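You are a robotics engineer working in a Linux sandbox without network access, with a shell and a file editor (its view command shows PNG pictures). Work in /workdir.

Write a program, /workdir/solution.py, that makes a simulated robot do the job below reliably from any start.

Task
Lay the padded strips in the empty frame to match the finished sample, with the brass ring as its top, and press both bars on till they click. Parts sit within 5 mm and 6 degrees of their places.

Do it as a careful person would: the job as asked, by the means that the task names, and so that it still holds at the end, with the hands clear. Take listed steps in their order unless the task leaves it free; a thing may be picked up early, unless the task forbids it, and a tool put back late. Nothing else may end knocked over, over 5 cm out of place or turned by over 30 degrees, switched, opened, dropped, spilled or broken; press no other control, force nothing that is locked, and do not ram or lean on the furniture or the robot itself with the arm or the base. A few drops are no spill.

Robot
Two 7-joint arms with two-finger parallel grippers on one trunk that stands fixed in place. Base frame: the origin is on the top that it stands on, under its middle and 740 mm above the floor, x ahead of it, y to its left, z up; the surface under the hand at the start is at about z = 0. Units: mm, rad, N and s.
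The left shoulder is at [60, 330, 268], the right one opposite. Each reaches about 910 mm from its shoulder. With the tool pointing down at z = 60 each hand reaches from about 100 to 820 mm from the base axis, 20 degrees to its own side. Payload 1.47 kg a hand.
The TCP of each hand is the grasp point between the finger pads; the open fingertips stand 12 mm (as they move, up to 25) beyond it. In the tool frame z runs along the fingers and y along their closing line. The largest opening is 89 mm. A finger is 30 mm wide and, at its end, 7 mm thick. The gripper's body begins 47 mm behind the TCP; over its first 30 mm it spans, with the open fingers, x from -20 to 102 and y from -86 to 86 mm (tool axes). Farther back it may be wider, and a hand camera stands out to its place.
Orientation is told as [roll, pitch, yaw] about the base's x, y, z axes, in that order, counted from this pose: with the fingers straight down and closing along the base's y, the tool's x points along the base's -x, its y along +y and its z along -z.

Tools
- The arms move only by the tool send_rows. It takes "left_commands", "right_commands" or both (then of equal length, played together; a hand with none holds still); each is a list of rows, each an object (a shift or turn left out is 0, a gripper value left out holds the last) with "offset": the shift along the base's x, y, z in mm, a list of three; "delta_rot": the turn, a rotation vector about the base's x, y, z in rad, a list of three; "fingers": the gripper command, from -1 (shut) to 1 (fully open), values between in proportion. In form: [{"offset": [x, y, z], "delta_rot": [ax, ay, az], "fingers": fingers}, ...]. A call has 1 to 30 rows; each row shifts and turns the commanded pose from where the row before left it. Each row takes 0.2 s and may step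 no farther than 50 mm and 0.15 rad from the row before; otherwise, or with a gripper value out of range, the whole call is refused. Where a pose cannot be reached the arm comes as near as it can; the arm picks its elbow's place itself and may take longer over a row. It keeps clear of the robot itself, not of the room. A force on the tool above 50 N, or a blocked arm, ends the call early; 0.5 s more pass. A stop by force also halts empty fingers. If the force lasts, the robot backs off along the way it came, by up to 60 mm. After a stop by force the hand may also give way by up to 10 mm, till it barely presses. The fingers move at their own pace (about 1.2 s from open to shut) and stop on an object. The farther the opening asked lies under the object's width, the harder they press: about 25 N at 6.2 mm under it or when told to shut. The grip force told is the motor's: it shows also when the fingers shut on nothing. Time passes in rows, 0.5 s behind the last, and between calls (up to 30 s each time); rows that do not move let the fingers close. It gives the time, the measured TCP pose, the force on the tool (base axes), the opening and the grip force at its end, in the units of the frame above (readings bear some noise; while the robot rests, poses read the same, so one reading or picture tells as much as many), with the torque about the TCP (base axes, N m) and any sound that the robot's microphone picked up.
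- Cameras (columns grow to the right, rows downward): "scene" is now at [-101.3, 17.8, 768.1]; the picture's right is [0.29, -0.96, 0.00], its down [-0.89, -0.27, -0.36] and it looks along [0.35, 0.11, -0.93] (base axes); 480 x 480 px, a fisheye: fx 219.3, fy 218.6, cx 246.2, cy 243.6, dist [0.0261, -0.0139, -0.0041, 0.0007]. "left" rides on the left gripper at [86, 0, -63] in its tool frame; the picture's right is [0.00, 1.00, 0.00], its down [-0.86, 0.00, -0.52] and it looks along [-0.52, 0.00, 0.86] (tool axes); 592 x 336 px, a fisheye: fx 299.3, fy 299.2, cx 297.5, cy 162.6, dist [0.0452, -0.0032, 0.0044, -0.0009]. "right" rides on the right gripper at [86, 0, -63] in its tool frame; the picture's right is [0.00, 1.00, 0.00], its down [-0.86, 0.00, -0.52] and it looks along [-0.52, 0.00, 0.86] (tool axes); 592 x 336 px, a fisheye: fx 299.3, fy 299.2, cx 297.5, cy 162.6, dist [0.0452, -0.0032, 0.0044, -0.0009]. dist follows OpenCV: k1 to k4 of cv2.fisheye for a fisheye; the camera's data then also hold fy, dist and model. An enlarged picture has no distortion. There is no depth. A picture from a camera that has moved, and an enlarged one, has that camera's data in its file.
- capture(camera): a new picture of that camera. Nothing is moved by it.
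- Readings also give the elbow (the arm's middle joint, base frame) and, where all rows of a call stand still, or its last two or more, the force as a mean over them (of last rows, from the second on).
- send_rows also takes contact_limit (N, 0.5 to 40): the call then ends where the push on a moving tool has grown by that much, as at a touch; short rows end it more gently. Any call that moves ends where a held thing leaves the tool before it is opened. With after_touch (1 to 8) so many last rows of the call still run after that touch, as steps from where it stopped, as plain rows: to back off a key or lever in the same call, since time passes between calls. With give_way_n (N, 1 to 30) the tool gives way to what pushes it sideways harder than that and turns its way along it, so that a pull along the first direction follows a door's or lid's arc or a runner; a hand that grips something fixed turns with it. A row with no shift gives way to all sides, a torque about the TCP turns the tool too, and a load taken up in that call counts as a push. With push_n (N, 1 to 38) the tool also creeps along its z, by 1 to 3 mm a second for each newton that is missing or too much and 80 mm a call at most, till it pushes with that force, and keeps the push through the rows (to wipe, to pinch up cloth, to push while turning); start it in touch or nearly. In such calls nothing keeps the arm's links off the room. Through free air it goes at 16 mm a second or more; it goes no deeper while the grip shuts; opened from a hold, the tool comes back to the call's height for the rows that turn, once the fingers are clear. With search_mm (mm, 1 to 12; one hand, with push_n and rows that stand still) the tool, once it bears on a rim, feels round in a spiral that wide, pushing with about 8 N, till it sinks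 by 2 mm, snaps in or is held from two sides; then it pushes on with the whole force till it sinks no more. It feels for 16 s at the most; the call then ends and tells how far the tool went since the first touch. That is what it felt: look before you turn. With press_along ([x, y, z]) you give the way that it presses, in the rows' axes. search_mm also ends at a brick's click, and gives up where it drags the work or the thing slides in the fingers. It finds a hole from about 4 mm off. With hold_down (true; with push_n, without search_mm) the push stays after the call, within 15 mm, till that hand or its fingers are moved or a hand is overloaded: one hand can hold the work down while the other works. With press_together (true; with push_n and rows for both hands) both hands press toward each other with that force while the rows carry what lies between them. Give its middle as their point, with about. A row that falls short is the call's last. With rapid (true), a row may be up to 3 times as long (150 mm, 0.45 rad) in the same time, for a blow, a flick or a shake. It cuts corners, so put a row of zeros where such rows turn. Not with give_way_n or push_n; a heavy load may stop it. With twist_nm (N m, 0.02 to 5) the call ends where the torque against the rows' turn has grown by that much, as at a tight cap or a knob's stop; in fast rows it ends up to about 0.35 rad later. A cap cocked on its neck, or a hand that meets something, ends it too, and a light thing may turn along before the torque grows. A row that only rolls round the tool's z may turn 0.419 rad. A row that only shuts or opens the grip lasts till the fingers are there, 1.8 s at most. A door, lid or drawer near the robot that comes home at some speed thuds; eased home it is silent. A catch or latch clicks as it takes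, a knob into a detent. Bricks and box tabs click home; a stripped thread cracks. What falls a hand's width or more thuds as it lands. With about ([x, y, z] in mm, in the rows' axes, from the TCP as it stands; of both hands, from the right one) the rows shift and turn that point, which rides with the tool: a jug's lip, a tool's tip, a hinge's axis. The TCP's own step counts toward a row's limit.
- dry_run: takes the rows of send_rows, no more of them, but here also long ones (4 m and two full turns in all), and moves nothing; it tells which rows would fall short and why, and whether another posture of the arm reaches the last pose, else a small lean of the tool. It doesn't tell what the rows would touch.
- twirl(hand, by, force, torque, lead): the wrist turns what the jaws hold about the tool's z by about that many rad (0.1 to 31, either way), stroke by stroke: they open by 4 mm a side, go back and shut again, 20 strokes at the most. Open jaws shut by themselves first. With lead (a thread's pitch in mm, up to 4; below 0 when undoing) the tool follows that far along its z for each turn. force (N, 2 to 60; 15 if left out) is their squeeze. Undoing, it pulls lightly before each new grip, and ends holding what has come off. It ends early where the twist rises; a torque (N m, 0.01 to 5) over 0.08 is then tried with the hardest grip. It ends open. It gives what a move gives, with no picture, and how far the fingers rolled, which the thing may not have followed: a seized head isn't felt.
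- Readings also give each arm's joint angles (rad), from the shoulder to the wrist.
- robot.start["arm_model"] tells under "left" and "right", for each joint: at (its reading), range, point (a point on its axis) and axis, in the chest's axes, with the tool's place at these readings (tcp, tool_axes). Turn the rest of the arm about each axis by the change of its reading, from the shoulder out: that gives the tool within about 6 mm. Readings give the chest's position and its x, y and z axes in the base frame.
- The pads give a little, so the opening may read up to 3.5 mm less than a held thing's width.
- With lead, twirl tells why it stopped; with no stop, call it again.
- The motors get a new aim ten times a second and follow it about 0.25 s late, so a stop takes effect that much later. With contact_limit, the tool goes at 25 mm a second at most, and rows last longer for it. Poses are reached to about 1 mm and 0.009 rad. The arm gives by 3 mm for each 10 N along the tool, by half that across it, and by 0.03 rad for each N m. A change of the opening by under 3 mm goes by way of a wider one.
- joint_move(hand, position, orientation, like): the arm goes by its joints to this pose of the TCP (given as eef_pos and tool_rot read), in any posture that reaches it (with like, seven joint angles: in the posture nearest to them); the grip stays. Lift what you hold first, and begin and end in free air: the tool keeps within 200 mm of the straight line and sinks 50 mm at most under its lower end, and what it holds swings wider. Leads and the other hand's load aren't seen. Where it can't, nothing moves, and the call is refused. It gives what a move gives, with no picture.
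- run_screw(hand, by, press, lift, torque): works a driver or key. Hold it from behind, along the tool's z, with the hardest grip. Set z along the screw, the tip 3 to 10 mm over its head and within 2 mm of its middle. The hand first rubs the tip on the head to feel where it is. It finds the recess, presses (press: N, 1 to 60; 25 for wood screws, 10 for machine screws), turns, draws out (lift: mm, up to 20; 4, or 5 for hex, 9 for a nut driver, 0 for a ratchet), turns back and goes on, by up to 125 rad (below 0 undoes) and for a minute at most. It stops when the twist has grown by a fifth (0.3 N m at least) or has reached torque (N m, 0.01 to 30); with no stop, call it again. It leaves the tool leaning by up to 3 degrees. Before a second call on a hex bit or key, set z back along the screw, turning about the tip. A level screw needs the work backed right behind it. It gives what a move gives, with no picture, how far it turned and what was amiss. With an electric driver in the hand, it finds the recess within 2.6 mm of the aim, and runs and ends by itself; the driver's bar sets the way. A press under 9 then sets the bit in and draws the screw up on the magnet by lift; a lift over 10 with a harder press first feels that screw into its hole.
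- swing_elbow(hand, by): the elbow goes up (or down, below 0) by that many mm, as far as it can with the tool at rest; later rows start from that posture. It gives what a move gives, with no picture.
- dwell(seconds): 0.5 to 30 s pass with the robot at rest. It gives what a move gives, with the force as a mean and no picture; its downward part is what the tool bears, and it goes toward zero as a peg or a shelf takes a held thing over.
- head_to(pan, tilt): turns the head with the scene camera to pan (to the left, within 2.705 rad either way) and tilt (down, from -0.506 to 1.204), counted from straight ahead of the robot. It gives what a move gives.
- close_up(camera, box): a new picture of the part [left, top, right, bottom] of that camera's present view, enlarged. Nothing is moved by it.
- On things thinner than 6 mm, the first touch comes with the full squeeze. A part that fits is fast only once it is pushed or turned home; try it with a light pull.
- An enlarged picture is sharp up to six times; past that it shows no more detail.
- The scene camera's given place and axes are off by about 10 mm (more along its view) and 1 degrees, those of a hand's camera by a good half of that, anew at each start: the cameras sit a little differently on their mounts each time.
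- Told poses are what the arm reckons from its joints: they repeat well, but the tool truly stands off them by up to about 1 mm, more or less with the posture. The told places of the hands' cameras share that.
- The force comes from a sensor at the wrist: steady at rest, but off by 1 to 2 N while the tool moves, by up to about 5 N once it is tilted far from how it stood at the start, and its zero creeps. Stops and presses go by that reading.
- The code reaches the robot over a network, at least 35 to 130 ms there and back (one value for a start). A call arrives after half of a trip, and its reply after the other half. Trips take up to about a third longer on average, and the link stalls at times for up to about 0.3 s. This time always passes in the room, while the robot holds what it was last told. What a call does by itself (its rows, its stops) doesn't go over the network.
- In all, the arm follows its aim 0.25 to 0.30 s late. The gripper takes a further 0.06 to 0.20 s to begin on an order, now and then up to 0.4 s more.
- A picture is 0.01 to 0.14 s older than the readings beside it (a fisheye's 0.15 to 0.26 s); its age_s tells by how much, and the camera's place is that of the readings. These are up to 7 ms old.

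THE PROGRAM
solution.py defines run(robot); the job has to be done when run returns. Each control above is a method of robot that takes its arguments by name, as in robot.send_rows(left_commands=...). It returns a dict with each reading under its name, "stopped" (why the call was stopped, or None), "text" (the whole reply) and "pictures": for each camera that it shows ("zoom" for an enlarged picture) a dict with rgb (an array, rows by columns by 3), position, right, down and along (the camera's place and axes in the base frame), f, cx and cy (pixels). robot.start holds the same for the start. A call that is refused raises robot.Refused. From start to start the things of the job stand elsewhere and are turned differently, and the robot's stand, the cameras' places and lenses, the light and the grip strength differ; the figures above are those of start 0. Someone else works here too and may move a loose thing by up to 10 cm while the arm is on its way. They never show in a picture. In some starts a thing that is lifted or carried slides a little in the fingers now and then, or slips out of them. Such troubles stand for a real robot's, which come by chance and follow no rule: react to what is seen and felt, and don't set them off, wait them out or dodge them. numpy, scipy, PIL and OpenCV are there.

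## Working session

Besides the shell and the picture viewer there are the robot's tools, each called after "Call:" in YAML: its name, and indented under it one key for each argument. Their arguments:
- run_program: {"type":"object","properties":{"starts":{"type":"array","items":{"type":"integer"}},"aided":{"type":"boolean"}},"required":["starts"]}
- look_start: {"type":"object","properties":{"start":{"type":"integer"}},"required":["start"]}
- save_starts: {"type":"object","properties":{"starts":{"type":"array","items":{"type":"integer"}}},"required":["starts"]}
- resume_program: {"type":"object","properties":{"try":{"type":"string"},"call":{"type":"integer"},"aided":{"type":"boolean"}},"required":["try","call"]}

Start 0 reads:
time: 0.0
left_eef_pos: [439.5, 501.4, 321.8]
left_tool_rot: [0.002, -0.002, -0.001]
left_ft_force: [0.0, 0.0, 0.0]
left_wrist_torque: [0.0, 0.0, 0.0]
left_gripper_width: 88.8
left_grip_force: 0.0
left_joint angles: [-0.909, -0.239, 0.429, 1.998, 0.101, 1.36, 2.628]
left_elbow: [62.9, 298.9, 564.2]
right_eef_pos: [389.9, 41.4, 325.0]
right_tool_rot: [0.0, 0.0, -0.001]
right_ft_force: [0.0, 0.0, 0.0]
right_wrist_torque: [0.0, 0.0, 0.0]
right_gripper_width: 88.8
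right_grip_force: 0.1
right_joint angles: [0.773, 0.059, 0.075, 1.691, -0.005, 1.389, -2.292]
right_elbow: [107.1, -278.2, 557.0]
chest position: [0.0, -0.0, 268.0]
chest axes: [[1.0, 0.0004, 0.0], [-0.0004, 1.0, 0.0], [0.0, 0.0, 1.0]]
head pan, tilt: [0.295, 1.201]
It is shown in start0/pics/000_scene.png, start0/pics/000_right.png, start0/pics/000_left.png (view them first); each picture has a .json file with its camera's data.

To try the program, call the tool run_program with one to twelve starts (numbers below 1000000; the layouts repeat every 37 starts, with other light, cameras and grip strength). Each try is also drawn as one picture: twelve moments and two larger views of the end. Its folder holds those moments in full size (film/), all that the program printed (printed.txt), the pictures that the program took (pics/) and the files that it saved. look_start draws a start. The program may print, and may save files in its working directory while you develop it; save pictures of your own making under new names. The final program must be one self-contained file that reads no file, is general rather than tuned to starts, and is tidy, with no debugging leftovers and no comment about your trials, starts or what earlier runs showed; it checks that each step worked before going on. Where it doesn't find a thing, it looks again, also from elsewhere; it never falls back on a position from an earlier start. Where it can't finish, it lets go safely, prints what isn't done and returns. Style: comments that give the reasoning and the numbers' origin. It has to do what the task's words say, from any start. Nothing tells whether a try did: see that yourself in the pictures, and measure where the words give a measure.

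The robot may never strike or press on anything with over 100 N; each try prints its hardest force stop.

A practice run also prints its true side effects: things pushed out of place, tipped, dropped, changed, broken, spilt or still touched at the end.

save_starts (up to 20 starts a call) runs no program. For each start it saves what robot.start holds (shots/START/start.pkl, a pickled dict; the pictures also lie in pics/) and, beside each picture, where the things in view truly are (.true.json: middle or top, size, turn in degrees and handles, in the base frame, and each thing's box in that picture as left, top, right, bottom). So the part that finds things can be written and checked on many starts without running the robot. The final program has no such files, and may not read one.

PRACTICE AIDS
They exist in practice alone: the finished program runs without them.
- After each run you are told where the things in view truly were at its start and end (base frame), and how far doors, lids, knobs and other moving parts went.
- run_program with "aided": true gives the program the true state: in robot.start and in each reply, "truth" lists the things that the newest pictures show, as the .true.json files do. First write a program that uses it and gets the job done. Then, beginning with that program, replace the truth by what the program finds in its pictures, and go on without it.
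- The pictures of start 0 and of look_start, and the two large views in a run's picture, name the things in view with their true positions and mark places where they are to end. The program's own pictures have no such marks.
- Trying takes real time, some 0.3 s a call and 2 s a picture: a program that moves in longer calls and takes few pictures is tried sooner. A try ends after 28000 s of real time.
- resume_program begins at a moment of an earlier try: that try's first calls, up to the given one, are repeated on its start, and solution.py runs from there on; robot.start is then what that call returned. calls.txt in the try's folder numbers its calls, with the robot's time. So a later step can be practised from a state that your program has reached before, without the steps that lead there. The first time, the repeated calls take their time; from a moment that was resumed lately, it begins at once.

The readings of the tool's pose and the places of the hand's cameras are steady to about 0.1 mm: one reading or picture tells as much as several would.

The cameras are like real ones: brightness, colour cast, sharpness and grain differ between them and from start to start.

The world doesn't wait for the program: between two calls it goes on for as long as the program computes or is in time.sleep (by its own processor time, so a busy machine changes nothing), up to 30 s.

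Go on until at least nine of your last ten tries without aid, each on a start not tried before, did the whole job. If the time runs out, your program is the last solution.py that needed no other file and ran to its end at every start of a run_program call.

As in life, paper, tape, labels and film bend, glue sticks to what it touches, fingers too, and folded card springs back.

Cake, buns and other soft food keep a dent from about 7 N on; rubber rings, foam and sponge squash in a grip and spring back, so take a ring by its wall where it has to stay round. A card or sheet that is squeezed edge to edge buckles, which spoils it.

```bash
cd /workdir; ls -laR . | head -50; cat start0/pics/*.json; nproc; free -g; python3 -c "import cv2, scipy, numpy; print(cv2.__version__, scipy.__version__, numpy.__version__)"
```

```text
.:
total 16
drwxr-xr-x  4 agent agent 4096 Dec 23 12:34 .
drwxr-xr-x 22 root  root  4096 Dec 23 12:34 ..
drwxr-xr-x  2 agent agent 4096 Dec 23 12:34 pics
drwxr-xr-x  3 agent agent 4096 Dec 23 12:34 start0

./pics:
total 8
drwxr-xr-x 2 agent agent 4096 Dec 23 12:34 .
drwxr-xr-x 4 agent agent 4096 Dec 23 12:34 ..

./start0:
total 12
drwxr-xr-x 3 agent agent 4096 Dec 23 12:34 .
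drwxr-xr-x 4 agent agent 4096 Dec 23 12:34 ..
drwxr-xr-x 2 agent agent 4096 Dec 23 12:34 pics

./start0/pics:
total 1000
drwxr-xr-x 2 agent agent   4096 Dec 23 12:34 .
drwxr-xr-x 3 agent agent   4096 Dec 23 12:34 ..
-rw-r--r-- 1 agent agent    266 Jan  1  1970 000_left.json
-rw-r--r-- 1 agent agent 318208 Jan  1  1970 000_left.png
-rw-r--r-- 1 agent agent    268 Jan  1  1970 000_right.json
-rw-r--r-- 1 agent agent 317578 Jan  1  1970 000_right.png
-rw-r--r-- 1 agent agent    270 Jan  1  1970 000_scene.json
-rw-r--r-- 1 agent agent 361845 Jan  1  1970 000_scene.png
{"position": [353.4, 501.5, 384.6], "right": [0.0024, 1.0, 0.0], "down": [0.8545, -0.002, 0.5195], "along": [0.5195, -0.0012, -0.8545], "f": 299.3, "cx": 297.5, "cy": 162.6, "fy": 299.2, "dist": [0.0452, -0.0032, 0.0044, -0.0009], "model": "fisheye", "age_s": 0.221}{"position": [303.5, 42.2, 387.7], "right": [0.0031, 1.0, -0.0009], "down": [0.8552, -0.0023, 0.5182], "along": [0.5182, -0.0024, -0.8552], "f": 299.3, "cx": 297.5, "cy": 162.6, "fy": 299.2, "dist": [0.0452, -0.0032, 0.0044, -0.0009], "model": "fisheye", "age_s": 0.2}{"position": [-101.3, 17.8, 768.1], "right": [0.2918, -0.9565, 0.0], "down": [-0.8915, -0.272, -0.3624], "along": [0.3466, 0.1058, -0.932], "f": 219.3, "cx": 246.2, "cy": 243.6, "fy": 218.6, "dist": [0.0261, -0.0139, -0.0041, 0.0007], "model": "fisheye", "age_s": 0.247}2
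               total        used        free      shared  buff/cache   available
Mem:               3           0           3           0           0           3
Swap:              0           0           0
4.12.0 1.16.1 2.3.5
```

View /workdir/start0/pics/000_scene.png

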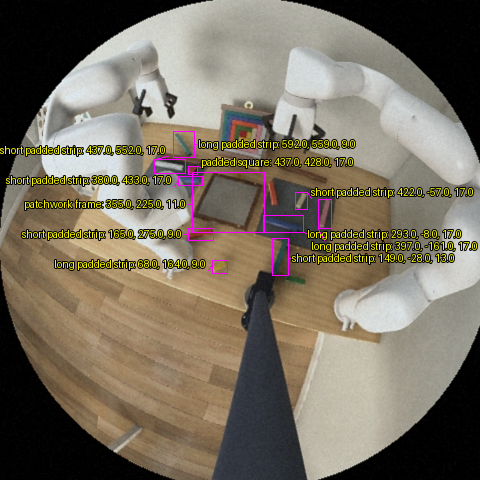

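View /workdir/start0/pics/000_right.png

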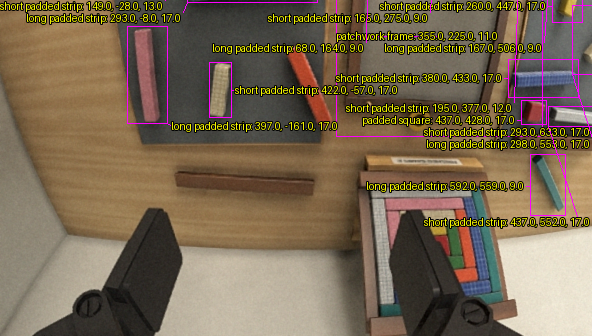

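View /workdir/start0/pics/000_left.png

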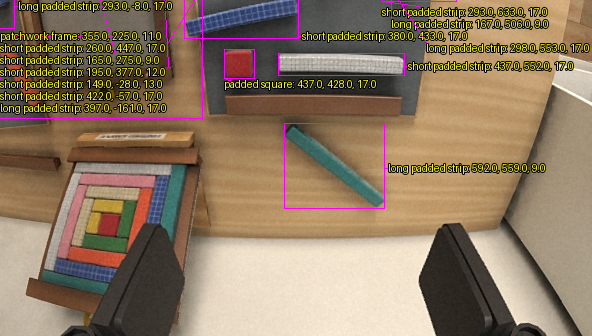

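Call:
save_starts:
  starts: [0,1,2,3,4,5,6,7,8,9,10,11,12,13,14,15,16,17,18,19]

```text
shots/0: start.pkl, pics/000_scene.true.json, pics/000_right.true.json, pics/000_left.true.json
shots/1: start.pkl, pics/000_scene.true.json, pics/000_right.true.json, pics/000_left.true.json
shots/2: start.pkl, pics/000_scene.true.json, pics/000_right.true.json, pics/000_left.true.json
shots/3: start.pkl, pics/000_scene.true.json, pics/000_right.true.json, pics/000_left.true.json
shots/4: start.pkl, pics/000_scene.true.json, pics/000_right.true.json, pics/000_left.true.json
shots/5: start.pkl, pics/000_scene.true.json, pics/000_right.true.json, pics/000_left.true.json
shots/6: start.pkl, pics/000_scene.true.json, pics/000_right.true.json, pics/000_left.true.json
shots/7: start.pkl, pics/000_scene.true.json, pics/000_right.true.json, pics/000_left.true.json
shots/8: start.pkl, pics/000_scene.true.json, pics/000_right.true.json, pics/000_left.true.json
shots/9: start.pkl, pics/000_scene.true.json, pics/000_right.true.json, pics/000_left.true.json
shots/10: start.pkl, pics/000_scene.true.json, pics/000_right.true.json, pics/000_left.true.json
shots/11: start.pkl, pics/000_scene.true.json, pics/000_right.true.json, pics/000_left.true.json
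shots/12: start.pkl, pics/000_scene.true.json, pics/000_right.true.json, pics/000_left.true.json
shots/13: start.pkl, pics/000_scene.true.json, pics/000_right.true.json, pics/000_left.true.json
shots/14: start.pkl, pics/000_scene.true.json, pics/000_right.true.json, pics/000_left.true.json
shots/15: start.pkl, pics/000_scene.true.json, pics/000_right.true.json, pics/000_left.true.json
shots/16: start.pkl, pics/000_scene.true.json, pics/000_right.true.json, pics/000_left.true.json
shots/17: start.pkl, pics/000_scene.true.json, pics/000_right.true.json, pics/000_left.true.json
shots/18: start.pkl, pics/000_scene.true.json, pics/000_right.true.json, pics/000_left.true.json
shots/19: start.pkl, pics/000_scene.true.json, pics/000_right.true.json, pics/000_left.true.json
```

Call:
look_start:
  start: 1

```text
time: 0.0
left_eef_pos: [426.9, 472.3, 319.0]
left_tool_rot: [0.0, 0.0, 0.0]
left_ft_force: [0.0, 0.0, 0.0]
left_wrist_torque: [0.0, 0.0, 0.0]
left_gripper_width: 88.9
left_grip_force: 0.1
left_joint angles: [-0.52, -0.293, 0.129, 2.079, 0.038, 1.354, 2.737]
left_elbow: [33.0, 307.0, 564.0]
right_eef_pos: [461.3, 37.2, 236.1]
right_tool_rot: [0.0, 0.0, 0.0]
right_ft_force: [0.0, 0.0, 0.0]
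right_wrist_torque: [0.0, 0.0, 0.0]
right_gripper_width: 88.9
right_grip_force: 0.1
right_joint angles: [0.62, 0.244, 0.136, 1.714, -0.035, 1.185, -2.375]
right_elbow: [154.9, -253.9, 540.1]
chest position: [-0.1, 0.1, 268.0]
chest axes: [[1.0, 0.0, 0.0], [0.0, 1.0, 0.0], [0.0, 0.0, 1.0]]
head pan, tilt: [0.696, 0.887]
pictures: runs/002_start1/pics/000_scene.png, runs/002_start1/pics/000_right.png, runs/002_start1/pics/000_left.png
```

```bash
cd /workdir; ls -R shots/0 runs; python3 - <<'E'
import pickle,json
d=pickle.load(open('shots/0/start.pkl','rb'))
for k,v in d.items():
    if k=='pictures':
        for c,p in v.items(): print(c,{a:(b if a!='rgb' else b.shape) for a,b in p.items()})
    else: print(k,v)
for c in ['scene','left','right']:
    print(c); 
    t=json.load(open(f'shots/0/pics/000_{c}.true.json'))
    print(json.dumps(t)[:6000])
E
```

```text
runs:
002_start1

runs/002_start1:
pics

runs/002_start1/pics:
000_left.json
000_left.png
000_right.json
000_right.png
000_scene.json
000_scene.png

shots/0:
pics
start.pkl

shots/0/pics:
000_left.json
000_left.png
000_left.true.json
000_right.json
000_right.png
000_right.true.json
000_scene.json
000_scene.png
000_scene.true.json
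stopped None
text time: 0.0
left_eef_pos: [439.5, 501.4, 321.8]
left_tool_rot: [0.002, -0.002, -0.001]
left_ft_force: [0.0, 0.0, 0.0]
left_wrist_torque: [0.0, 0.0, 0.0]
left_gripper_width: 88.8
left_grip_force: 0.0
left_joint angles: [-0.909, -0.239, 0.429, 1.998, 0.101, 1.36, 2.628]
left_elbow: [62.9, 298.9, 564.2]
right_eef_pos: [389.9, 41.4, 325.0]
right_tool_rot: [0.0, 0.0, -0.001]
right_ft_force: [0.0, 0.0, 0.0]
right_wrist_torque: [0.0, 0.0, 0.0]
right_gripper_width: 88.8
right_grip_force: 0.1
right_joint angles: [0.773, 0.059, 0.075, 1.691, -0.005, 1.389, -2.292]
right_elbow: [107.1, -278.2, 557.0]
chest position: [0.0, -0.0, 268.0]
chest axes: [[1.0, 0.0004, 0.0], [-0.0004, 1.0, 0.0], [0.0, 0.0, 1.0]]
head pan, tilt: [0.295, 1.201]
time 0.0
left_eef_pos [439.5, 501.4, 321.8]
left_tool_rot [0.002, -0.002, -0.001]
left_ft_force [0.0, 0.0, 0.0]
left_wrist_torque [0.0, 0.0, 0.0]
left_gripper_width 88.8
left_grip_force 0.0
left_joint angles [-0.909, -0.239, 0.429, 1.998, 0.101, 1.36, 2.628]
left_elbow [62.9, 298.9, 564.2]
right_eef_pos [389.9, 41.4, 325.0]
right_tool_rot [0.0, 0.0, -0.001]
right_ft_force [0.0, 0.0, 0.0]
right_wrist_torque [0.0, 0.0, 0.0]
right_gripper_width 88.8
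right_grip_force 0.1
right_joint angles [0.773, 0.059, 0.075, 1.691, -0.005, 1.389, -2.292]
right_elbow [107.1, -278.2, 557.0]
chest position [0.0, -0.0, 268.0]
chest axes [[1.0, 0.0004, 0.0], [-0.0004, 1.0, 0.0], [0.0, 0.0, 1.0]]
head pan, tilt [0.295, 1.201]
scene {'position': array([-101.3,   17.8,  768.1]), 'right': array([ 0.2918, -0.9565,  0.    ]), 'down': array([-0.8915, -0.272 , -0.3624]), 'along': array([ 0.3466,  0.1058, -0.932 ]), 'f': 219.3, 'cx': 246.2, 'cy': 243.6, 'fy': 218.6, 'dist': array([ 0.0261, -0.0139, -0.0041,  0.0007]), 'model': 'fisheye', 'age_s': 0.247, 'rgb': (480, 480, 3)}
right {'position': array([303.5,  42.2, 387.7]), 'right': array([ 3.1e-03,  1.0e+00, -9.0e-04]), 'down': array([ 0.8552, -0.0023,  0.5182]), 'along': array([ 0.5182, -0.0024, -0.8552]), 'f': 299.3, 'cx': 297.5, 'cy': 162.6, 'fy': 299.2, 'dist': array([ 0.0452, -0.0032,  0.0044, -0.0009]), 'model': 'fisheye', 'age_s': 0.2, 'rgb': (336, 592, 3)}
left {'position': array([353.4, 501.5, 384.6]), 'right': array([0.0024, 1.    , 0.    ]), 'down': array([ 0.8545, -0.002 ,  0.5195]), 'along': array([ 0.5195, -0.0012, -0.8545]), 'f': 299.3, 'cx': 297.5, 'cy': 162.6, 'fy': 299.2, 'dist': array([ 0.0452, -0.0032,  0.0044, -0.0009]), 'model': 'fisheye', 'age_s': 0.221, 'rgb': (336, 592, 3)}
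arm_model {'left': {'at': [-0.90862, -0.23841, 0.42865, 1.99805, 0.10053, 1.36031, 2.62881], 'range': [[-3.05433, 3.05433], [-2.02458, 2.05949], [-3.05433, 3.05433], [-0.05236, 3.15905], [-3.05433, 3.05433], [-1.65806, 3.10669], [-3.05433, 3.05433]], 'point': [[60.0, 330.0, 0.0], [60.0, 330.0, 0.0], [17.5, 275.4, 284.8], [63.2, 298.6, 296.0], [373.1, 463.7, 300.5], [373.1, 463.7, 300.5], [439.5, 501.0, 203.7]], 'axis': [[0.0, 0.0, -1.0], [-0.7886, 0.6149, 0.0], [0.1452, 0.1862, -0.9717], [-0.4689, 0.8778, 0.0981], [-0.8531, -0.4789, 0.2071], [-0.4895, 0.872, 0.0], [-0.0017, -0.0009, 1.0]], 'slides': [False, False, False, False, False, False, False], 'tcp': [439.8, 501.1, 53.9], 'tool_axes': [[-1.0, 0.0013, -0.0017], [0.0013, 1.0, 0.0009], [0.0017, 0.0009, -1.0]]}, 'right': {'at': [0.77231, 0.06004, 0.07487, 1.69192, -0.00471, 1.38998, -2.29144], 'range': [[-3.05433, 3.05433], [-2.02458, 2.05949], [-3.05433, 3.05433], [-0.05236, 3.15905], [-3.05433, 3.05433], [-1.65806, 3.10669], [-3.05433, 3.05433]], 'point': [[60.0, -330.0, 0.0], [60.0, -330.0, 0.0], [72.6, -317.7, 292.5], [107.3, -278.4, 289.4], [339.7, -15.6, 303.9], [339.7, -15.6, 303.9], [389.9, 41.4, 206.9]], 'axis': [[0.0, 0.0, 1.0], [-0.6978, 0.7163, 0.0], [0.043, 0.0419, 0.9982], [-0.7494, 0.6622, 0.0045], [0.6507, 0.7376, -0.1801], [-0.7499, 0.6615, -0.0002], [0.0, -0.0003, -1.0]], 'slides': [False, False, False, False, False, False, False], 'tcp': [389.9, 41.4, 57.1], 'tool_axes': [[-1.0, 0.0022, 0.0], [0.0022, 1.0, -0.0003], [0.0, -0.0003, -1.0]]}}
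scene
{"time_s": 0.0, "things": [{"name": "patchwork frame", "centre": [355.0, 225.0, 11.0], "size": [225.0, 256.0, 22.0], "yaw": -91.0, "tilt": 0, "foot_top_z": [0.0, 22.0], "box": [192, 172, 264, 232]}, {"name": "long padded strip", "centre": [592.0, 559.0, 9.0], "size": [192.0, 20.0, 18.0], "yaw": -131.0, "tilt": 0, "foot_top_z": [0.0, 18.0], "box": [173, 131, 194, 157]}, {"name": "short padded strip", "centre": [260.0, 447.0, 17.0], "size": [32.0, 20.0, 18.0], "yaw": 169.0, "tilt": 0, "foot_top_z": [8.0, 26.0]}, {"name": "short padded strip", "centre": [293.0, 633.0, 17.0], "size": [112.0, 20.0, 18.0], "yaw": -11.0, "tilt": 0, "foot_top_z": [8.0, 26.0]}, {"name": "short padded strip", "centre": [165.0, 275.0, 9.0], "size": [92.0, 20.0, 18.0], "yaw": 121.0, "tilt": 0, "foot_top_z": [0.0, 18.0], "box": [188, 228, 213, 240]}, {"name": "long padded strip", "centre": [167.0, 506.0, 9.0], "size": [172.0, 20.0, 18.0], "yaw": -94.0, "tilt": 0, "foot_top_z": [0.0, 18.0]}, {"name": "short padded strip", "centre": [195.0, 377.0, 12.0], "size": [52.0, 20.0, 18.0], "yaw": -145.0, "tilt": 7, "foot_top_z": [0.0, 24.0]}, {"name": "short padded strip", "centre": [380.0, 433.0, 17.0], "size": [132.0, 20.0, 18.0], "yaw": 99.0, "tilt": 0, "foot_top_z": [8.0, 26.0], "box": [178, 176, 202, 185]}, {"name": "long padded strip", "centre": [298.0, 553.0, 17.0], "size": [92.0, 20.0, 18.0], "yaw": -39.0, "tilt": 0, "foot_top_z": [8.0, 26.0]}, {"name": "short padded strip", "centre": [437.0, 552.0, 17.0], "size": [152.0, 20.0, 18.0], "yaw": -90.0, "tilt": 0, "foot_top_z": [8.0, 26.0], "box": [154, 159, 185, 173]}, {"name": "padded square", "centre": [437.0, 428.0, 17.0], "size": [32.0, 32.0, 18.0], "yaw": -90.0, "tilt": 0, "foot_top_z": [8.0, 26.0], "box": [188, 166, 197, 174]}, {"name": "short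 padded strip", "centre": [149.0, -28.0, 13.0], "size": [172.0, 20.0, 18.0], "yaw": -5.0, "tilt": 3, "foot_top_z": [0.0, 27.0], "box": [272, 238, 288, 275]}, {"name": "long padded strip", "centre": [68.0, 164.0, 9.0], "size": [52.0, 20.0, 18.0], "yaw": 141.0, "tilt": 0, "foot_top_z": [0.0, 18.0], "box": [212, 260, 227, 273]}, {"name": "long padded strip", "centre": [293.0, -8.0, 17.0], "size": [152.0, 20.0, 18.0], "yaw": -90.0, "tilt": 0, "foot_top_z": [8.0, 26.0], "box": [263, 215, 303, 232]}, {"name": "short padded strip", "centre": [422.0, -57.0, 17.0], "size": [72.0, 20.0, 18.0], "yaw": -13.0, "tilt": 0, "foot_top_z": [8.0, 26.0], "box": [295, 192, 307, 209]}, {"name": "long padded strip", "centre": [397.0, -161.0, 17.0], "size": [132.0, 20.0, 18.0], "yaw": -4.0, "tilt": 0, "foot_top_z": [8.0, 26.0], "box": [318, 199, 331, 228]}]}
left
{"time_s": 0.0, "things": [{"name": "patchwork frame", "centre": [355.0, 225.0, 11.0], "size": [225.0, 256.0, 22.0], "yaw": -91.0, "tilt": 0, "foot_top_z": [0.0, 22.0], "box": [-15, -108, 202, 118]}, {"name": "long padded strip", "centre": [592.0, 559.0, 9.0], "size": [192.0, 20.0, 18.0], "yaw": -131.0, "tilt": 0, "foot_top_z": [0.0, 18.0], "box": [284, 123, 384, 208]}, {"name": "short padded strip", "centre": [260.0, 447.0, 17.0], "size": [32.0, 20.0, 18.0], "yaw": 169.0, "tilt": 0, "foot_top_z": [8.0, 26.0], "box": [238, -103, 262, -71]}, {"name": "short padded strip", "centre": [293.0, 633.0, 17.0], "size": [112.0, 20.0, 18.0], "yaw": -11.0, "tilt": 0, "foot_top_z": [8.0, 26.0], "box": [382, -104, 456, 1]}, {"name": "short padded strip", "centre": [165.0, 275.0, 9.0], "size": [92.0, 20.0, 18.0], "yaw": 121.0, "tilt": 0, "foot_top_z": [0.0, 18.0], "box": [74, -168, 156, -95]}, {"name": "long padded strip", "centre": [167.0, 506.0, 9.0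], "size": [172.0, 20.0, 18.0], "yaw": -94.0, "tilt": 0, "foot_top_z": [0.0, 18.0], "box": [221, -169, 387, -139]}, {"name": "short padded strip", "centre": [195.0, 377.0, 12.0], "size": [52.0, 20.0, 18.0], "yaw": -145.0, "tilt": 7, "foot_top_z": [0.0, 24.0], "box": [159, -155, 218, -103]}, {"name": "short padded strip", "centre": [380.0, 433.0, 17.0], "size": [132.0, 20.0, 18.0], "yaw": 99.0, "tilt": 0, "foot_top_z": [8.0, 26.0], "box": [184, -2, 298, 38]}, {"name": "long padded strip", "centre": [298.0, 553.0, 17.0], "size": [92.0, 20.0, 18.0], "yaw": -39.0, "tilt": 0, "foot_top_z": [8.0, 26.0], "box": [313, -92, 388, -16]}, {"name": "short padded strip", "centre": [437.0, 552.0, 17.0], "size": [152.0, 20.0, 18.0], "yaw": -90.0, "tilt": 0, "foot_top_z": [8.0, 26.0], "box": [278, 53, 404, 75]}, {"name": "padded square", "centre": [437.0, 428.0, 17.0], "size": [32.0, 32.0, 18.0], "yaw": -90.0, "tilt": 0, "foot_top_z": [8.0, 26.0], "box": [224, 49, 254, 78]}, {"name": "short padded strip", "centre": [149.0, -28.0, 13.0], "size": [172.0, 20.0, 18.0], "yaw": -5.0, "tilt": 3, "foot_top_z": [0.0, 27.0], "box": [-32, -33, -25, -21]}, {"name": "long padded strip", "centre": [68.0, 164.0, 9.0], "size": [52.0, 20.0, 18.0], "yaw": 141.0, "tilt": 0, "foot_top_z": [0.0, 18.0]}, {"name": "long padded strip", "centre": [293.0, -8.0, 17.0], "size": [152.0, 20.0, 18.0], "yaw": -90.0, "tilt": 0, "foot_top_z": [8.0, 26.0], "box": [-46, -14, 14, 28]}, {"name": "short padded strip", "centre": [422.0, -57.0, 17.0], "size": [72.0, 20.0, 18.0], "yaw": -13.0, "tilt": 0, "foot_top_z": [8.0, 26.0], "box": [-32, 61, -3, 110]}, {"name": "long padded strip", "centre": [397.0, -161.0, 17.0], "size": [132.0, 20.0, 18.0], "yaw": -4.0, "tilt": 0, "foot_top_z": [8.0, 26.0], "box": [-61, 36, -22, 118]}]}
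right
{"time_s": 0.0, "things": [{"name": "patchwork frame", "centre": [355.0, 225.0, 11.0], "size": [225.0, 256.0, 22.0], "yaw": -91.0, "tilt": 0, "foot_top_z": [0.0, 22.0], "box": [336, -66, 542, 136]}, {"name": "long padded strip", "centre": [592.0, 559.0, 9.0], "size": [192.0, 20.0, 18.0], "yaw": -131.0, "tilt": 0, "foot_top_z": [0.0, 18.0], "box": [530, 154, 565, 215]}, {"name": "short padded strip", "centre": [260.0, 447.0, 17.0], "size": [32.0, 20.0, 18.0], "yaw": 169.0, "tilt": 0, "foot_top_z": [8.0, 26.0], "box": [552, -12, 582, 22]}, {"name": "short padded strip", "centre": [293.0, 633.0, 17.0], "size": [112.0, 20.0, 18.0], "yaw": -11.0, "tilt": 0, "foot_top_z": [8.0, 26.0], "box": [595, 0, 652, 87]}, {"name": "short padded strip", "centre": [165.0, 275.0, 9.0], "size": [92.0, 20.0, 18.0], "yaw": 121.0, "tilt": 0, "foot_top_z": [0.0, 18.0], "box": [434, -124, 523, -53]}, {"name": "long padded strip", "centre": [167.0, 506.0, 9.0], "size": [172.0, 20.0, 18.0], "yaw": -94.0, "tilt": 0, "foot_top_z": [0.0, 18.0], "box": [548, -75, 630, -13]}, {"name": "short padded strip", "centre": [195.0, 377.0, 12.0], "size": [52.0, 20.0, 18.0], "yaw": -145.0, "tilt": 7, "foot_top_z": [0.0, 24.0], "box": [518, -75, 556, -24]}, {"name": "short padded strip", "centre": [380.0, 433.0, 17.0], "size": [132.0, 20.0, 18.0], "yaw": 99.0, "tilt": 0, "foot_top_z": [8.0, 26.0], "box": [508, 59, 578, 97]}, {"name": "long padded strip", "centre": [298.0, 553.0, 17.0], "size": [92.0, 20.0, 18.0], "yaw": -39.0, "tilt": 0, "foot_top_z": [8.0, 26.0], "box": [572, 5, 628, 74]}, {"name": "short padded strip", "centre": [437.0, 552.0, 17.0], "size": [152.0, 20.0, 18.0], "yaw": -90.0, "tilt": 0, "foot_top_z": [8.0, 26.0], "box": [548, 106, 606, 126]}, {"name": "padded square", "centre": [437.0, 428.0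, 17.0], "size": [32.0, 32.0, 18.0], "yaw": -90.0, "tilt": 0, "foot_top_z": [8.0, 26.0], "box": [521, 100, 546, 124]}, {"name": "short padded strip", "centre": [149.0, -28.0, 13.0], "size": [172.0, 20.0, 18.0], "yaw": -5.0, "tilt": 3, "foot_top_z": [0.0, 27.0], "box": [204, -188, 255, -54]}, {"name": "long padded strip", "centre": [68.0, 164.0, 9.0], "size": [52.0, 20.0, 18.0], "yaw": 141.0, "tilt": 0, "foot_top_z": [0.0, 18.0], "box": [370, -193, 430, -150]}, {"name": "long padded strip", "centre": [293.0, -8.0, 17.0], "size": [152.0, 20.0, 18.0], "yaw": -90.0, "tilt": 0, "foot_top_z": [8.0, 26.0], "box": [187, -20, 317, 2]}, {"name": "short padded strip", "centre": [422.0, -57.0, 17.0], "size": [72.0, 20.0, 18.0], "yaw": -13.0, "tilt": 0, "foot_top_z": [8.0, 26.0], "box": [209, 62, 231, 117]}, {"name": "long padded strip", "centre": [397.0, -161.0, 17.0], "size": [132.0, 20.0, 18.0], "yaw": -4.0, "tilt": 0, "foot_top_z": [8.0, 26.0], "box": [127, 26, 167, 123]}]}
```

View /workdir/runs/002_start1/pics/000_scene.png

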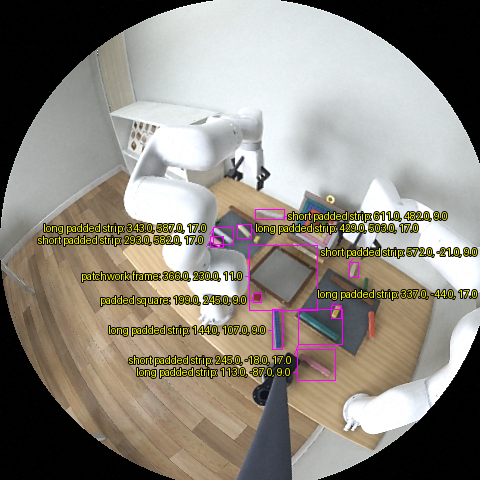

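Call:
save_starts:
  starts: [20,21,22,23,24,25,26,27,28,29,30,31,32,33,34,35,36]

```text
shots/20: start.pkl, pics/000_scene.true.json, pics/000_right.true.json, pics/000_left.true.json
shots/21: start.pkl, pics/000_scene.true.json, pics/000_right.true.json, pics/000_left.true.json
shots/22: start.pkl, pics/000_scene.true.json, pics/000_right.true.json, pics/000_left.true.json
shots/23: start.pkl, pics/000_scene.true.json, pics/000_right.true.json, pics/000_left.true.json
shots/24: start.pkl, pics/000_scene.true.json, pics/000_right.true.json, pics/000_left.true.json
shots/25: start.pkl, pics/000_scene.true.json, pics/000_right.true.json, pics/000_left.true.json
shots/26: start.pkl, pics/000_scene.true.json, pics/000_right.true.json, pics/000_left.true.json
shots/27: start.pkl, pics/000_scene.true.json, pics/000_right.true.json, pics/000_left.true.json
shots/28: start.pkl, pics/000_scene.true.json, pics/000_right.true.json, pics/000_left.true.json
shots/29: start.pkl, pics/000_scene.true.json, pics/000_right.true.json, pics/000_left.true.json
shots/30: start.pkl, pics/000_scene.true.json, pics/000_right.true.json, pics/000_left.true.json
shots/31: start.pkl, pics/000_scene.true.json, pics/000_right.true.json, pics/000_left.true.json
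shots/32: start.pkl, pics/000_scene.true.json, pics/000_right.true.json, pics/000_left.true.json
shots/33: start.pkl, pics/000_scene.true.json, pics/000_right.true.json, pics/000_left.true.json
shots/34: start.pkl, pics/000_scene.true.json, pics/000_right.true.json, pics/000_left.true.json
shots/35: start.pkl, pics/000_scene.true.json, pics/000_right.true.json, pics/000_left.true.json
shots/36: start.pkl, pics/000_scene.true.json, pics/000_right.true.json, pics/000_left.true.json
```

```bash
cd /workdir; python3 - <<'E'
import pickle,json
for s in range(0,8):
    T={}
    for c in ['scene','left','right']:
        t=json.load(open(f'shots/{s}/pics/000_{c}.true.json'))
        for x in t['things']: T[(x['name'],tuple(x['centre']))]=x
    print('START',s,len(T))
    for x in sorted(T.values(),key=lambda x:(x['size'][0])):
        print('  ',x['name'],x['centre'],x['size'],x['yaw'],x['tilt'],x['foot_top_z'],{k:v for k,v in x.items() if k not in('name','centre','size','yaw','tilt','foot_top_z','box')})
E
```

```text
START 0 16
   short padded strip [260.0, 447.0, 17.0] [32.0, 20.0, 18.0] 169.0 0 [8.0, 26.0] {}
   padded square [437.0, 428.0, 17.0] [32.0, 32.0, 18.0] -90.0 0 [8.0, 26.0] {}
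   short padded strip [195.0, 377.0, 12.0] [52.0, 20.0, 18.0] -145.0 7 [0.0, 24.0] {}
   long padded strip [68.0, 164.0, 9.0] [52.0, 20.0, 18.0] 141.0 0 [0.0, 18.0] {}
   short padded strip [422.0, -57.0, 17.0] [72.0, 20.0, 18.0] -13.0 0 [8.0, 26.0] {}
   short padded strip [165.0, 275.0, 9.0] [92.0, 20.0, 18.0] 121.0 0 [0.0, 18.0] {}
   long padded strip [298.0, 553.0, 17.0] [92.0, 20.0, 18.0] -39.0 0 [8.0, 26.0] {}
   short padded strip [293.0, 633.0, 17.0] [112.0, 20.0, 18.0] -11.0 0 [8.0, 26.0] {}
   short padded strip [380.0, 433.0, 17.0] [132.0, 20.0, 18.0] 99.0 0 [8.0, 26.0] {}
   long padded strip [397.0, -161.0, 17.0] [132.0, 20.0, 18.0] -4.0 0 [8.0, 26.0] {}
   short padded strip [437.0, 552.0, 17.0] [152.0, 20.0, 18.0] -90.0 0 [8.0, 26.0] {}
   long padded strip [293.0, -8.0, 17.0] [152.0, 20.0, 18.0] -90.0 0 [8.0, 26.0] {}
   long padded strip [167.0, 506.0, 9.0] [172.0, 20.0, 18.0] -94.0 0 [0.0, 18.0] {}
   short padded strip [149.0, -28.0, 13.0] [172.0, 20.0, 18.0] -5.0 3 [0.0, 27.0] {}
   long padded strip [592.0, 559.0, 9.0] [192.0, 20.0, 18.0] -131.0 0 [0.0, 18.0] {}
   patchwork frame [355.0, 225.0, 11.0] [225.0, 256.0, 22.0] -91.0 0 [0.0, 22.0] {}
START 1 16
   short padded strip [425.0, 422.0, 17.0] [32.0, 20.0, 18.0] -163.0 0 [8.0, 26.0] {}
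   padded square [199.0, 245.0, 9.0] [32.0, 32.0, 18.0] 116.0 0 [0.0, 18.0] {}
   short padded strip [389.0, 663.0, 17.0] [52.0, 20.0, 18.0] -77.0 0 [8.0, 26.0] {}
   long padded strip [337.0, -44.0, 17.0] [52.0, 20.0, 18.0] -176.0 0 [8.0, 26.0] {}
   short padded strip [572.0, -21.0, 9.0] [72.0, 20.0, 18.0] -174.0 0 [0.0, 18.0] {}
   short padded strip [281.0, 398.0, 17.0] [92.0, 20.0, 18.0] -47.0 0 [8.0, 26.0] {}
   long padded strip [429.0, 503.0, 17.0] [92.0, 20.0, 18.0] -105.0 0 [8.0, 26.0] {}
   short padded strip [293.0, 582.0, 17.0] [112.0, 20.0, 18.0] -90.0 0 [8.0, 26.0] {}
   short padded strip [138.0, 459.0, 9.0] [132.0, 20.0, 18.0] 76.0 0 [0.0, 18.0] {}
   long padded strip [113.0, -87.0, 9.0] [132.0, 20.0, 18.0] 90.0 0 [0.0, 18.0] {}
   short padded strip [611.0, 482.0, 9.0] [152.0, 20.0, 18.0] 109.0 0 [0.0, 18.0] {}
   long padded strip [144.0, 107.0, 9.0] [152.0, 20.0, 18.0] 40.0 0 [0.0, 18.0] {}
   long padded strip [343.0, 587.0, 17.0] [172.0, 20.0, 18.0] -93.0 0 [8.0, 26.0] {}
   short padded strip [245.0, -18.0, 17.0] [172.0, 20.0, 18.0] -90.0 0 [8.0, 26.0] {}
   long padded strip [245.0, 552.0, 17.0] [192.0, 20.0, 18.0] -90.0 0 [8.0, 26.0] {}
   patchwork frame [366.0, 230.0, 11.0] [225.0, 256.0, 22.0] -90.0 0 [0.0, 22.0] {}
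START 2 16
   short padded strip [156.0, -108.0, 9.0] [32.0, 20.0, 18.0] 170.0 0 [0.0, 18.0] {}
   padded square [138.0, -6.0, 9.0] [32.0, 32.0, 18.0] 18.0 0 [0.0, 18.0] {}
   short padded strip [121.0, 160.0, 9.0] [52.0, 20.0, 18.0] 49.0 0 [0.0, 18.0] {}
   long padded strip [400.0, -577.0, 17.0] [52.0, 20.0, 18.0] 103.0 0 [8.0, 26.0] {}
   short padded strip [542.0, -456.0, 14.0] [72.0, 20.0, 18.0] -180.0 8 [0.0, 28.0] {}
   short padded strip [452.0, -44.0, 10.0] [92.0, 20.0, 18.0] 6.0 90 [0.0, 20.0] {}
   long padded strip [622.0, 66.0, 9.0] [92.0, 20.0, 18.0] 65.0 0 [0.0, 18.0] {}
   short padded strip [289.0, 236.0, 17.0] [112.0, 20.0, 18.0] 103.0 0 [8.0, 26.0] {}
   short padded strip [433.0, 273.0, 15.0] [132.0, 20.0, 18.0] 171.0 19 [-1.0, 30.0] {}
   long padded strip [352.0, -378.0, 17.0] [132.0, 20.0, 18.0] -92.0 0 [8.0, 26.0] {}
   short padded strip [437.0, 152.0, 17.0] [152.0, 20.0, 18.0] -90.0 0 [8.0, 26.0] {}
   long padded strip [60.0, -513.0, 9.0] [152.0, 20.0, 18.0] -62.0 0 [0.0, 18.0] {}
   long padded strip [341.0, 162.0, 17.0] [172.0, 20.0, 18.0] -90.0 0 [8.0, 26.0] {}
   short padded strip [226.0, -424.0, 17.0] [172.0, 20.0, 18.0] 173.0 5 [0.0, 33.0] {}
   long padded strip [245.0, 152.0, 17.0] [192.0, 20.0, 18.0] -90.0 0 [8.0, 26.0] {}
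   patchwork frame [367.0, -170.0, 11.0] [225.0, 256.0, 22.0] -90.0 0 [0.0, 22.0] {}
START 3 16
   short padded strip [437.0, 701.0, 17.0] [32.0, 20.0, 18.0] 110.0 0 [8.0, 26.0] {}
   padded square [306.0, 712.0, 13.0] [32.0, 32.0, 18.0] -12.0 18 [0.0, 26.0] {}
   short padded strip [153.0, 234.0, 9.0] [52.0, 20.0, 18.0] -37.0 0 [0.0, 18.0] {}
   long padded strip [379.0, -161.0, 17.0] [52.0, 20.0, 18.0] -81.0 0 [8.0, 26.0] {}
   short padded strip [567.0, 21.0, 9.0] [72.0, 20.0, 18.0] -134.0 0 [0.0, 18.0] {}
   short padded strip [295.0, 477.0, 17.0] [92.0, 20.0, 18.0] -87.0 0 [8.0, 26.0] {}
   long padded strip [458.0, 446.0, 17.0] [92.0, 20.0, 18.0] 23.0 0 [8.0, 26.0] {}
   short padded strip [208.0, 661.0, 16.0] [112.0, 20.0, 18.0] -134.0 9 [0.0, 33.0] {}
   short padded strip [383.0, 616.0, 17.0] [132.0, 20.0, 18.0] -87.0 0 [8.0, 26.0] {}
   long padded strip [211.0, -264.0, 9.0] [132.0, 20.0, 18.0] -179.0 0 [0.0, 18.0] {}
   short padded strip [433.0, 589.0, 17.0] [152.0, 20.0, 18.0] -87.0 0 [8.0, 26.0] {}
   long padded strip [293.0, -8.0, 17.0] [152.0, 20.0, 18.0] -90.0 0 [8.0, 26.0] {}
   long padded strip [337.0, 593.0, 17.0] [172.0, 20.0, 18.0] -87.0 0 [8.0, 26.0] {}
   short padded strip [199.0, -58.0, 15.0] [172.0, 20.0, 18.0] 59.0 6 [0.0, 29.0] {}
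   long padded strip [142.0, 486.0, 9.0] [192.0, 20.0, 18.0] 142.0 0 [0.0, 18.0] {}
   patchwork frame [361.0, 259.0, 11.0] [225.0, 256.0, 22.0] -94.0 0 [0.0, 22.0] {}
START 4 16
   short padded strip [186.0, 610.0, 9.0] [32.0, 20.0, 18.0] 127.0 0 [0.0, 18.0] {}
   padded square [290.0, 555.0, 17.0] [32.0, 32.0, 18.0] -65.0 0 [8.0, 26.0] {}
   short padded strip [152.0, 247.0, 9.0] [52.0, 20.0, 18.0] -172.0 0 [0.0, 18.0] {}
   long padded strip [239.0, -268.0, 9.0] [52.0, 20.0, 18.0] -42.0 0 [0.0, 18.0] {}
   short padded strip [141.0, 92.0, 9.0] [72.0, 20.0, 18.0] 6.0 0 [0.0, 18.0] {}
   short padded strip [419.0, 574.0, 17.0] [92.0, 20.0, 18.0] 66.0 0 [8.0, 26.0] {}
   long padded strip [117.0, 575.0, 9.0] [92.0, 20.0, 18.0] 64.0 0 [0.0, 18.0] {}
   short padded strip [193.0, 433.0, 9.0] [112.0, 20.0, 18.0] -91.0 0 [0.0, 18.0] {}
   short padded strip [655.0, 471.0, 9.0] [132.0, 20.0, 18.0] 175.0 0 [0.0, 18.0] {}
   long padded strip [540.0, -42.0, 10.0] [132.0, 20.0, 18.0] 102.0 90 [0.0, 20.0] {}
   short padded strip [540.0, 564.0, 15.0] [152.0, 20.0, 18.0] 19.0 5 [0.0, 30.0] {}
   long padded strip [326.0, 53.0, 17.0] [152.0, 20.0, 18.0] -4.0 0 [8.0, 26.0] {}
   long padded strip [341.0, 562.0, 17.0] [172.0, 20.0, 18.0] -90.0 0 [8.0, 26.0] {}
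   short padded strip [152.0, -163.0, 9.0] [172.0, 20.0, 18.0] 99.0 0 [0.0, 18.0] {}
   long padded strip [245.0, 552.0, 17.0] [192.0, 20.0, 18.0] -90.0 0 [8.0, 26.0] {}
   patchwork frame [359.0, 237.0, 11.0] [225.0, 256.0, 22.0] -92.0 0 [0.0, 22.0] {}
START 5 16
   short padded strip [173.0, 405.0, 9.0] [32.0, 20.0, 18.0] -94.0 0 [0.0, 18.0] {}
   padded square [586.0, 394.0, 9.0] [32.0, 32.0, 18.0] -87.0 0 [0.0, 18.0] {}
   short padded strip [162.0, 217.0, 9.0] [52.0, 20.0, 18.0] 65.0 0 [0.0, 18.0] {}
   long padded strip [168.0, -262.0, 9.0] [52.0, 20.0, 18.0] 48.0 0 [0.0, 18.0] {}
   short padded strip [163.0, -133.0, 9.0] [72.0, 20.0, 18.0] 108.0 0 [0.0, 18.0] {}
   short padded strip [137.0, 616.0, 9.0] [92.0, 20.0, 18.0] 154.0 0 [0.0, 18.0] {}
   long padded strip [427.0, 404.0, 17.0] [92.0, 20.0, 18.0] 117.0 0 [8.0, 26.0] {}
   short padded strip [293.0, 582.0, 17.0] [112.0, 20.0, 18.0] -90.0 0 [8.0, 26.0] {}
   short padded strip [389.0, 582.0, 17.0] [132.0, 20.0, 18.0] -90.0 0 [8.0, 26.0] {}
   long padded strip [525.0, -138.0, 15.0] [132.0, 20.0, 18.0] -111.0 11 [0.0, 30.0] {}
   short padded strip [437.0, 552.0, 17.0] [152.0, 20.0, 18.0] -90.0 0 [8.0, 26.0] {}
   long padded strip [293.0, -8.0, 17.0] [152.0, 20.0, 18.0] -90.0 0 [8.0, 26.0] {}
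   long padded strip [341.0, 562.0, 17.0] [172.0, 20.0, 18.0] -90.0 0 [8.0, 26.0] {}
   short padded strip [199.0, 1.0, 15.0] [172.0, 20.0, 18.0] 52.0 6 [0.0, 30.0] {}
   long padded strip [230.0, 642.0, 17.0] [192.0, 20.0, 18.0] 86.0 0 [8.0, 26.0] {}
   patchwork frame [372.0, 224.0, 11.0] [225.0, 256.0, 22.0] -89.0 0 [0.0, 22.0] {}
START 6 16
   short padded strip [260.0, 227.0, 17.0] [32.0, 20.0, 18.0] -179.0 0 [8.0, 26.0] {}
   padded square [415.0, 27.0, 17.0] [32.0, 32.0, 18.0] -8.0 0 [8.0, 26.0] {}
   short padded strip [177.0, -219.0, 9.0] [52.0, 20.0, 18.0] -25.0 0 [0.0, 18.0] {}
   long padded strip [179.0, -396.0, 9.0] [52.0, 20.0, 18.0] 128.0 0 [0.0, 18.0] {}
   short padded strip [448.0, -658.0, 9.0] [72.0, 20.0, 18.0] 140.0 0 [0.0, 18.0] {}
   short padded strip [150.0, 47.0, 9.0] [92.0, 20.0, 18.0] -155.0 0 [0.0, 18.0] {}
   long padded strip [121.0, -78.0, 9.0] [92.0, 20.0, 18.0] 171.0 0 [0.0, 18.0] {}
   short padded strip [138.0, 176.0, 9.0] [112.0, 20.0, 18.0] -177.0 0 [0.0, 18.0] {}
   short padded strip [409.0, 203.0, 17.0] [132.0, 20.0, 18.0] 116.0 0 [8.0, 26.0] {}
   long padded strip [272.0, -372.0, 17.0] [132.0, 20.0, 18.0] 101.0 0 [8.0, 26.0] {}
   short padded strip [302.0, 135.0, 17.0] [152.0, 20.0, 18.0] 88.0 0 [8.0, 26.0] {}
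   long padded strip [527.0, -463.0, 14.0] [152.0, 20.0, 18.0] -76.0 12 [0.0, 29.0] {}
   long padded strip [347.0, 172.0, 17.0] [172.0, 20.0, 18.0] -91.0 0 [8.0, 26.0] {}
   short padded strip [241.0, -660.0, 14.0] [172.0, 20.0, 18.0] 80.0 3 [0.0, 28.0] {}
   long padded strip [157.0, 125.0, 14.0] [192.0, 20.0, 18.0] -1.0 3 [0.0, 27.0] {}
   patchwork frame [382.0, -170.0, 11.0] [225.0, 256.0, 22.0] -90.0 0 [0.0, 22.0] {}
START 7 16
   short padded strip [142.0, -258.0, 9.0] [32.0, 20.0, 18.0] 152.0 0 [0.0, 18.0] {}
   padded square [419.0, -61.0, 17.0] [32.0, 32.0, 18.0] 13.0 0 [8.0, 26.0] {}
   short padded strip [260.0, 35.0, 17.0] [52.0, 20.0, 18.0] 12.0 0 [8.0, 26.0] {}
   long padded strip [373.0, -449.0, 17.0] [52.0, 20.0, 18.0] 54.0 0 [8.0, 26.0] {}
   short padded strip [168.0, -436.0, 9.0] [72.0, 20.0, 18.0] -43.0 0 [0.0, 18.0] {}
   short padded strip [140.0, -12.0, 9.0] [92.0, 20.0, 18.0] -84.0 0 [0.0, 18.0] {}
   long padded strip [245.0, -78.0, 17.0] [92.0, 20.0, 18.0] 105.0 0 [8.0, 26.0] {}
   short padded strip [279.0, 150.0, 17.0] [112.0, 20.0, 18.0] 72.0 0 [8.0, 26.0] {}
   short padded strip [389.0, 82.0, 17.0] [132.0, 20.0, 18.0] -90.0 0 [8.0, 26.0] {}
   long padded strip [153.0, -558.0, 9.0] [132.0, 20.0, 18.0] -48.0 0 [0.0, 18.0] {}
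   short padded strip [638.0, -78.0, 9.0] [152.0, 20.0, 18.0] -137.0 0 [0.0, 18.0] {}
   long padded strip [335.0, -731.0, 15.0] [152.0, 20.0, 18.0] -98.0 5 [0.0, 30.0] {}
   long padded strip [341.0, 62.0, 17.0] [172.0, 20.0, 18.0] -90.0 0 [8.0, 26.0] {}
   short padded strip [274.0, -500.0, 17.0] [172.0, 20.0, 18.0] -62.0 0 [8.0, 26.0] {}
   long padded strip [193.0, -47.0, 9.0] [192.0, 20.0, 18.0] -89.0 0 [0.0, 18.0] {}
   patchwork frame [354.0, -278.0, 11.0] [225.0, 256.0, 22.0] -88.0 0 [0.0, 22.0] {}
```

```bash
cd /workdir; mkdir -p v; python3 - <<'E'
import cv2,numpy as np
for g in range(3):
    ims=[cv2.imread(f'shots/{s}/pics/000_scene.png') for s in range(g*6,g*6+6)]
    cv2.imwrite(f'v/sc{g}.png',np.vstack([np.hstack(ims[:3]),np.hstack(ims[3:])]))
ims=[np.hstack([cv2.imread(f'shots/{s}/pics/000_{c}.png') for c in ['right','left']]) for s in range(4)]
cv2.imwrite('v/h0.png',np.vstack(ims))
E
```

```text
(no output)
```

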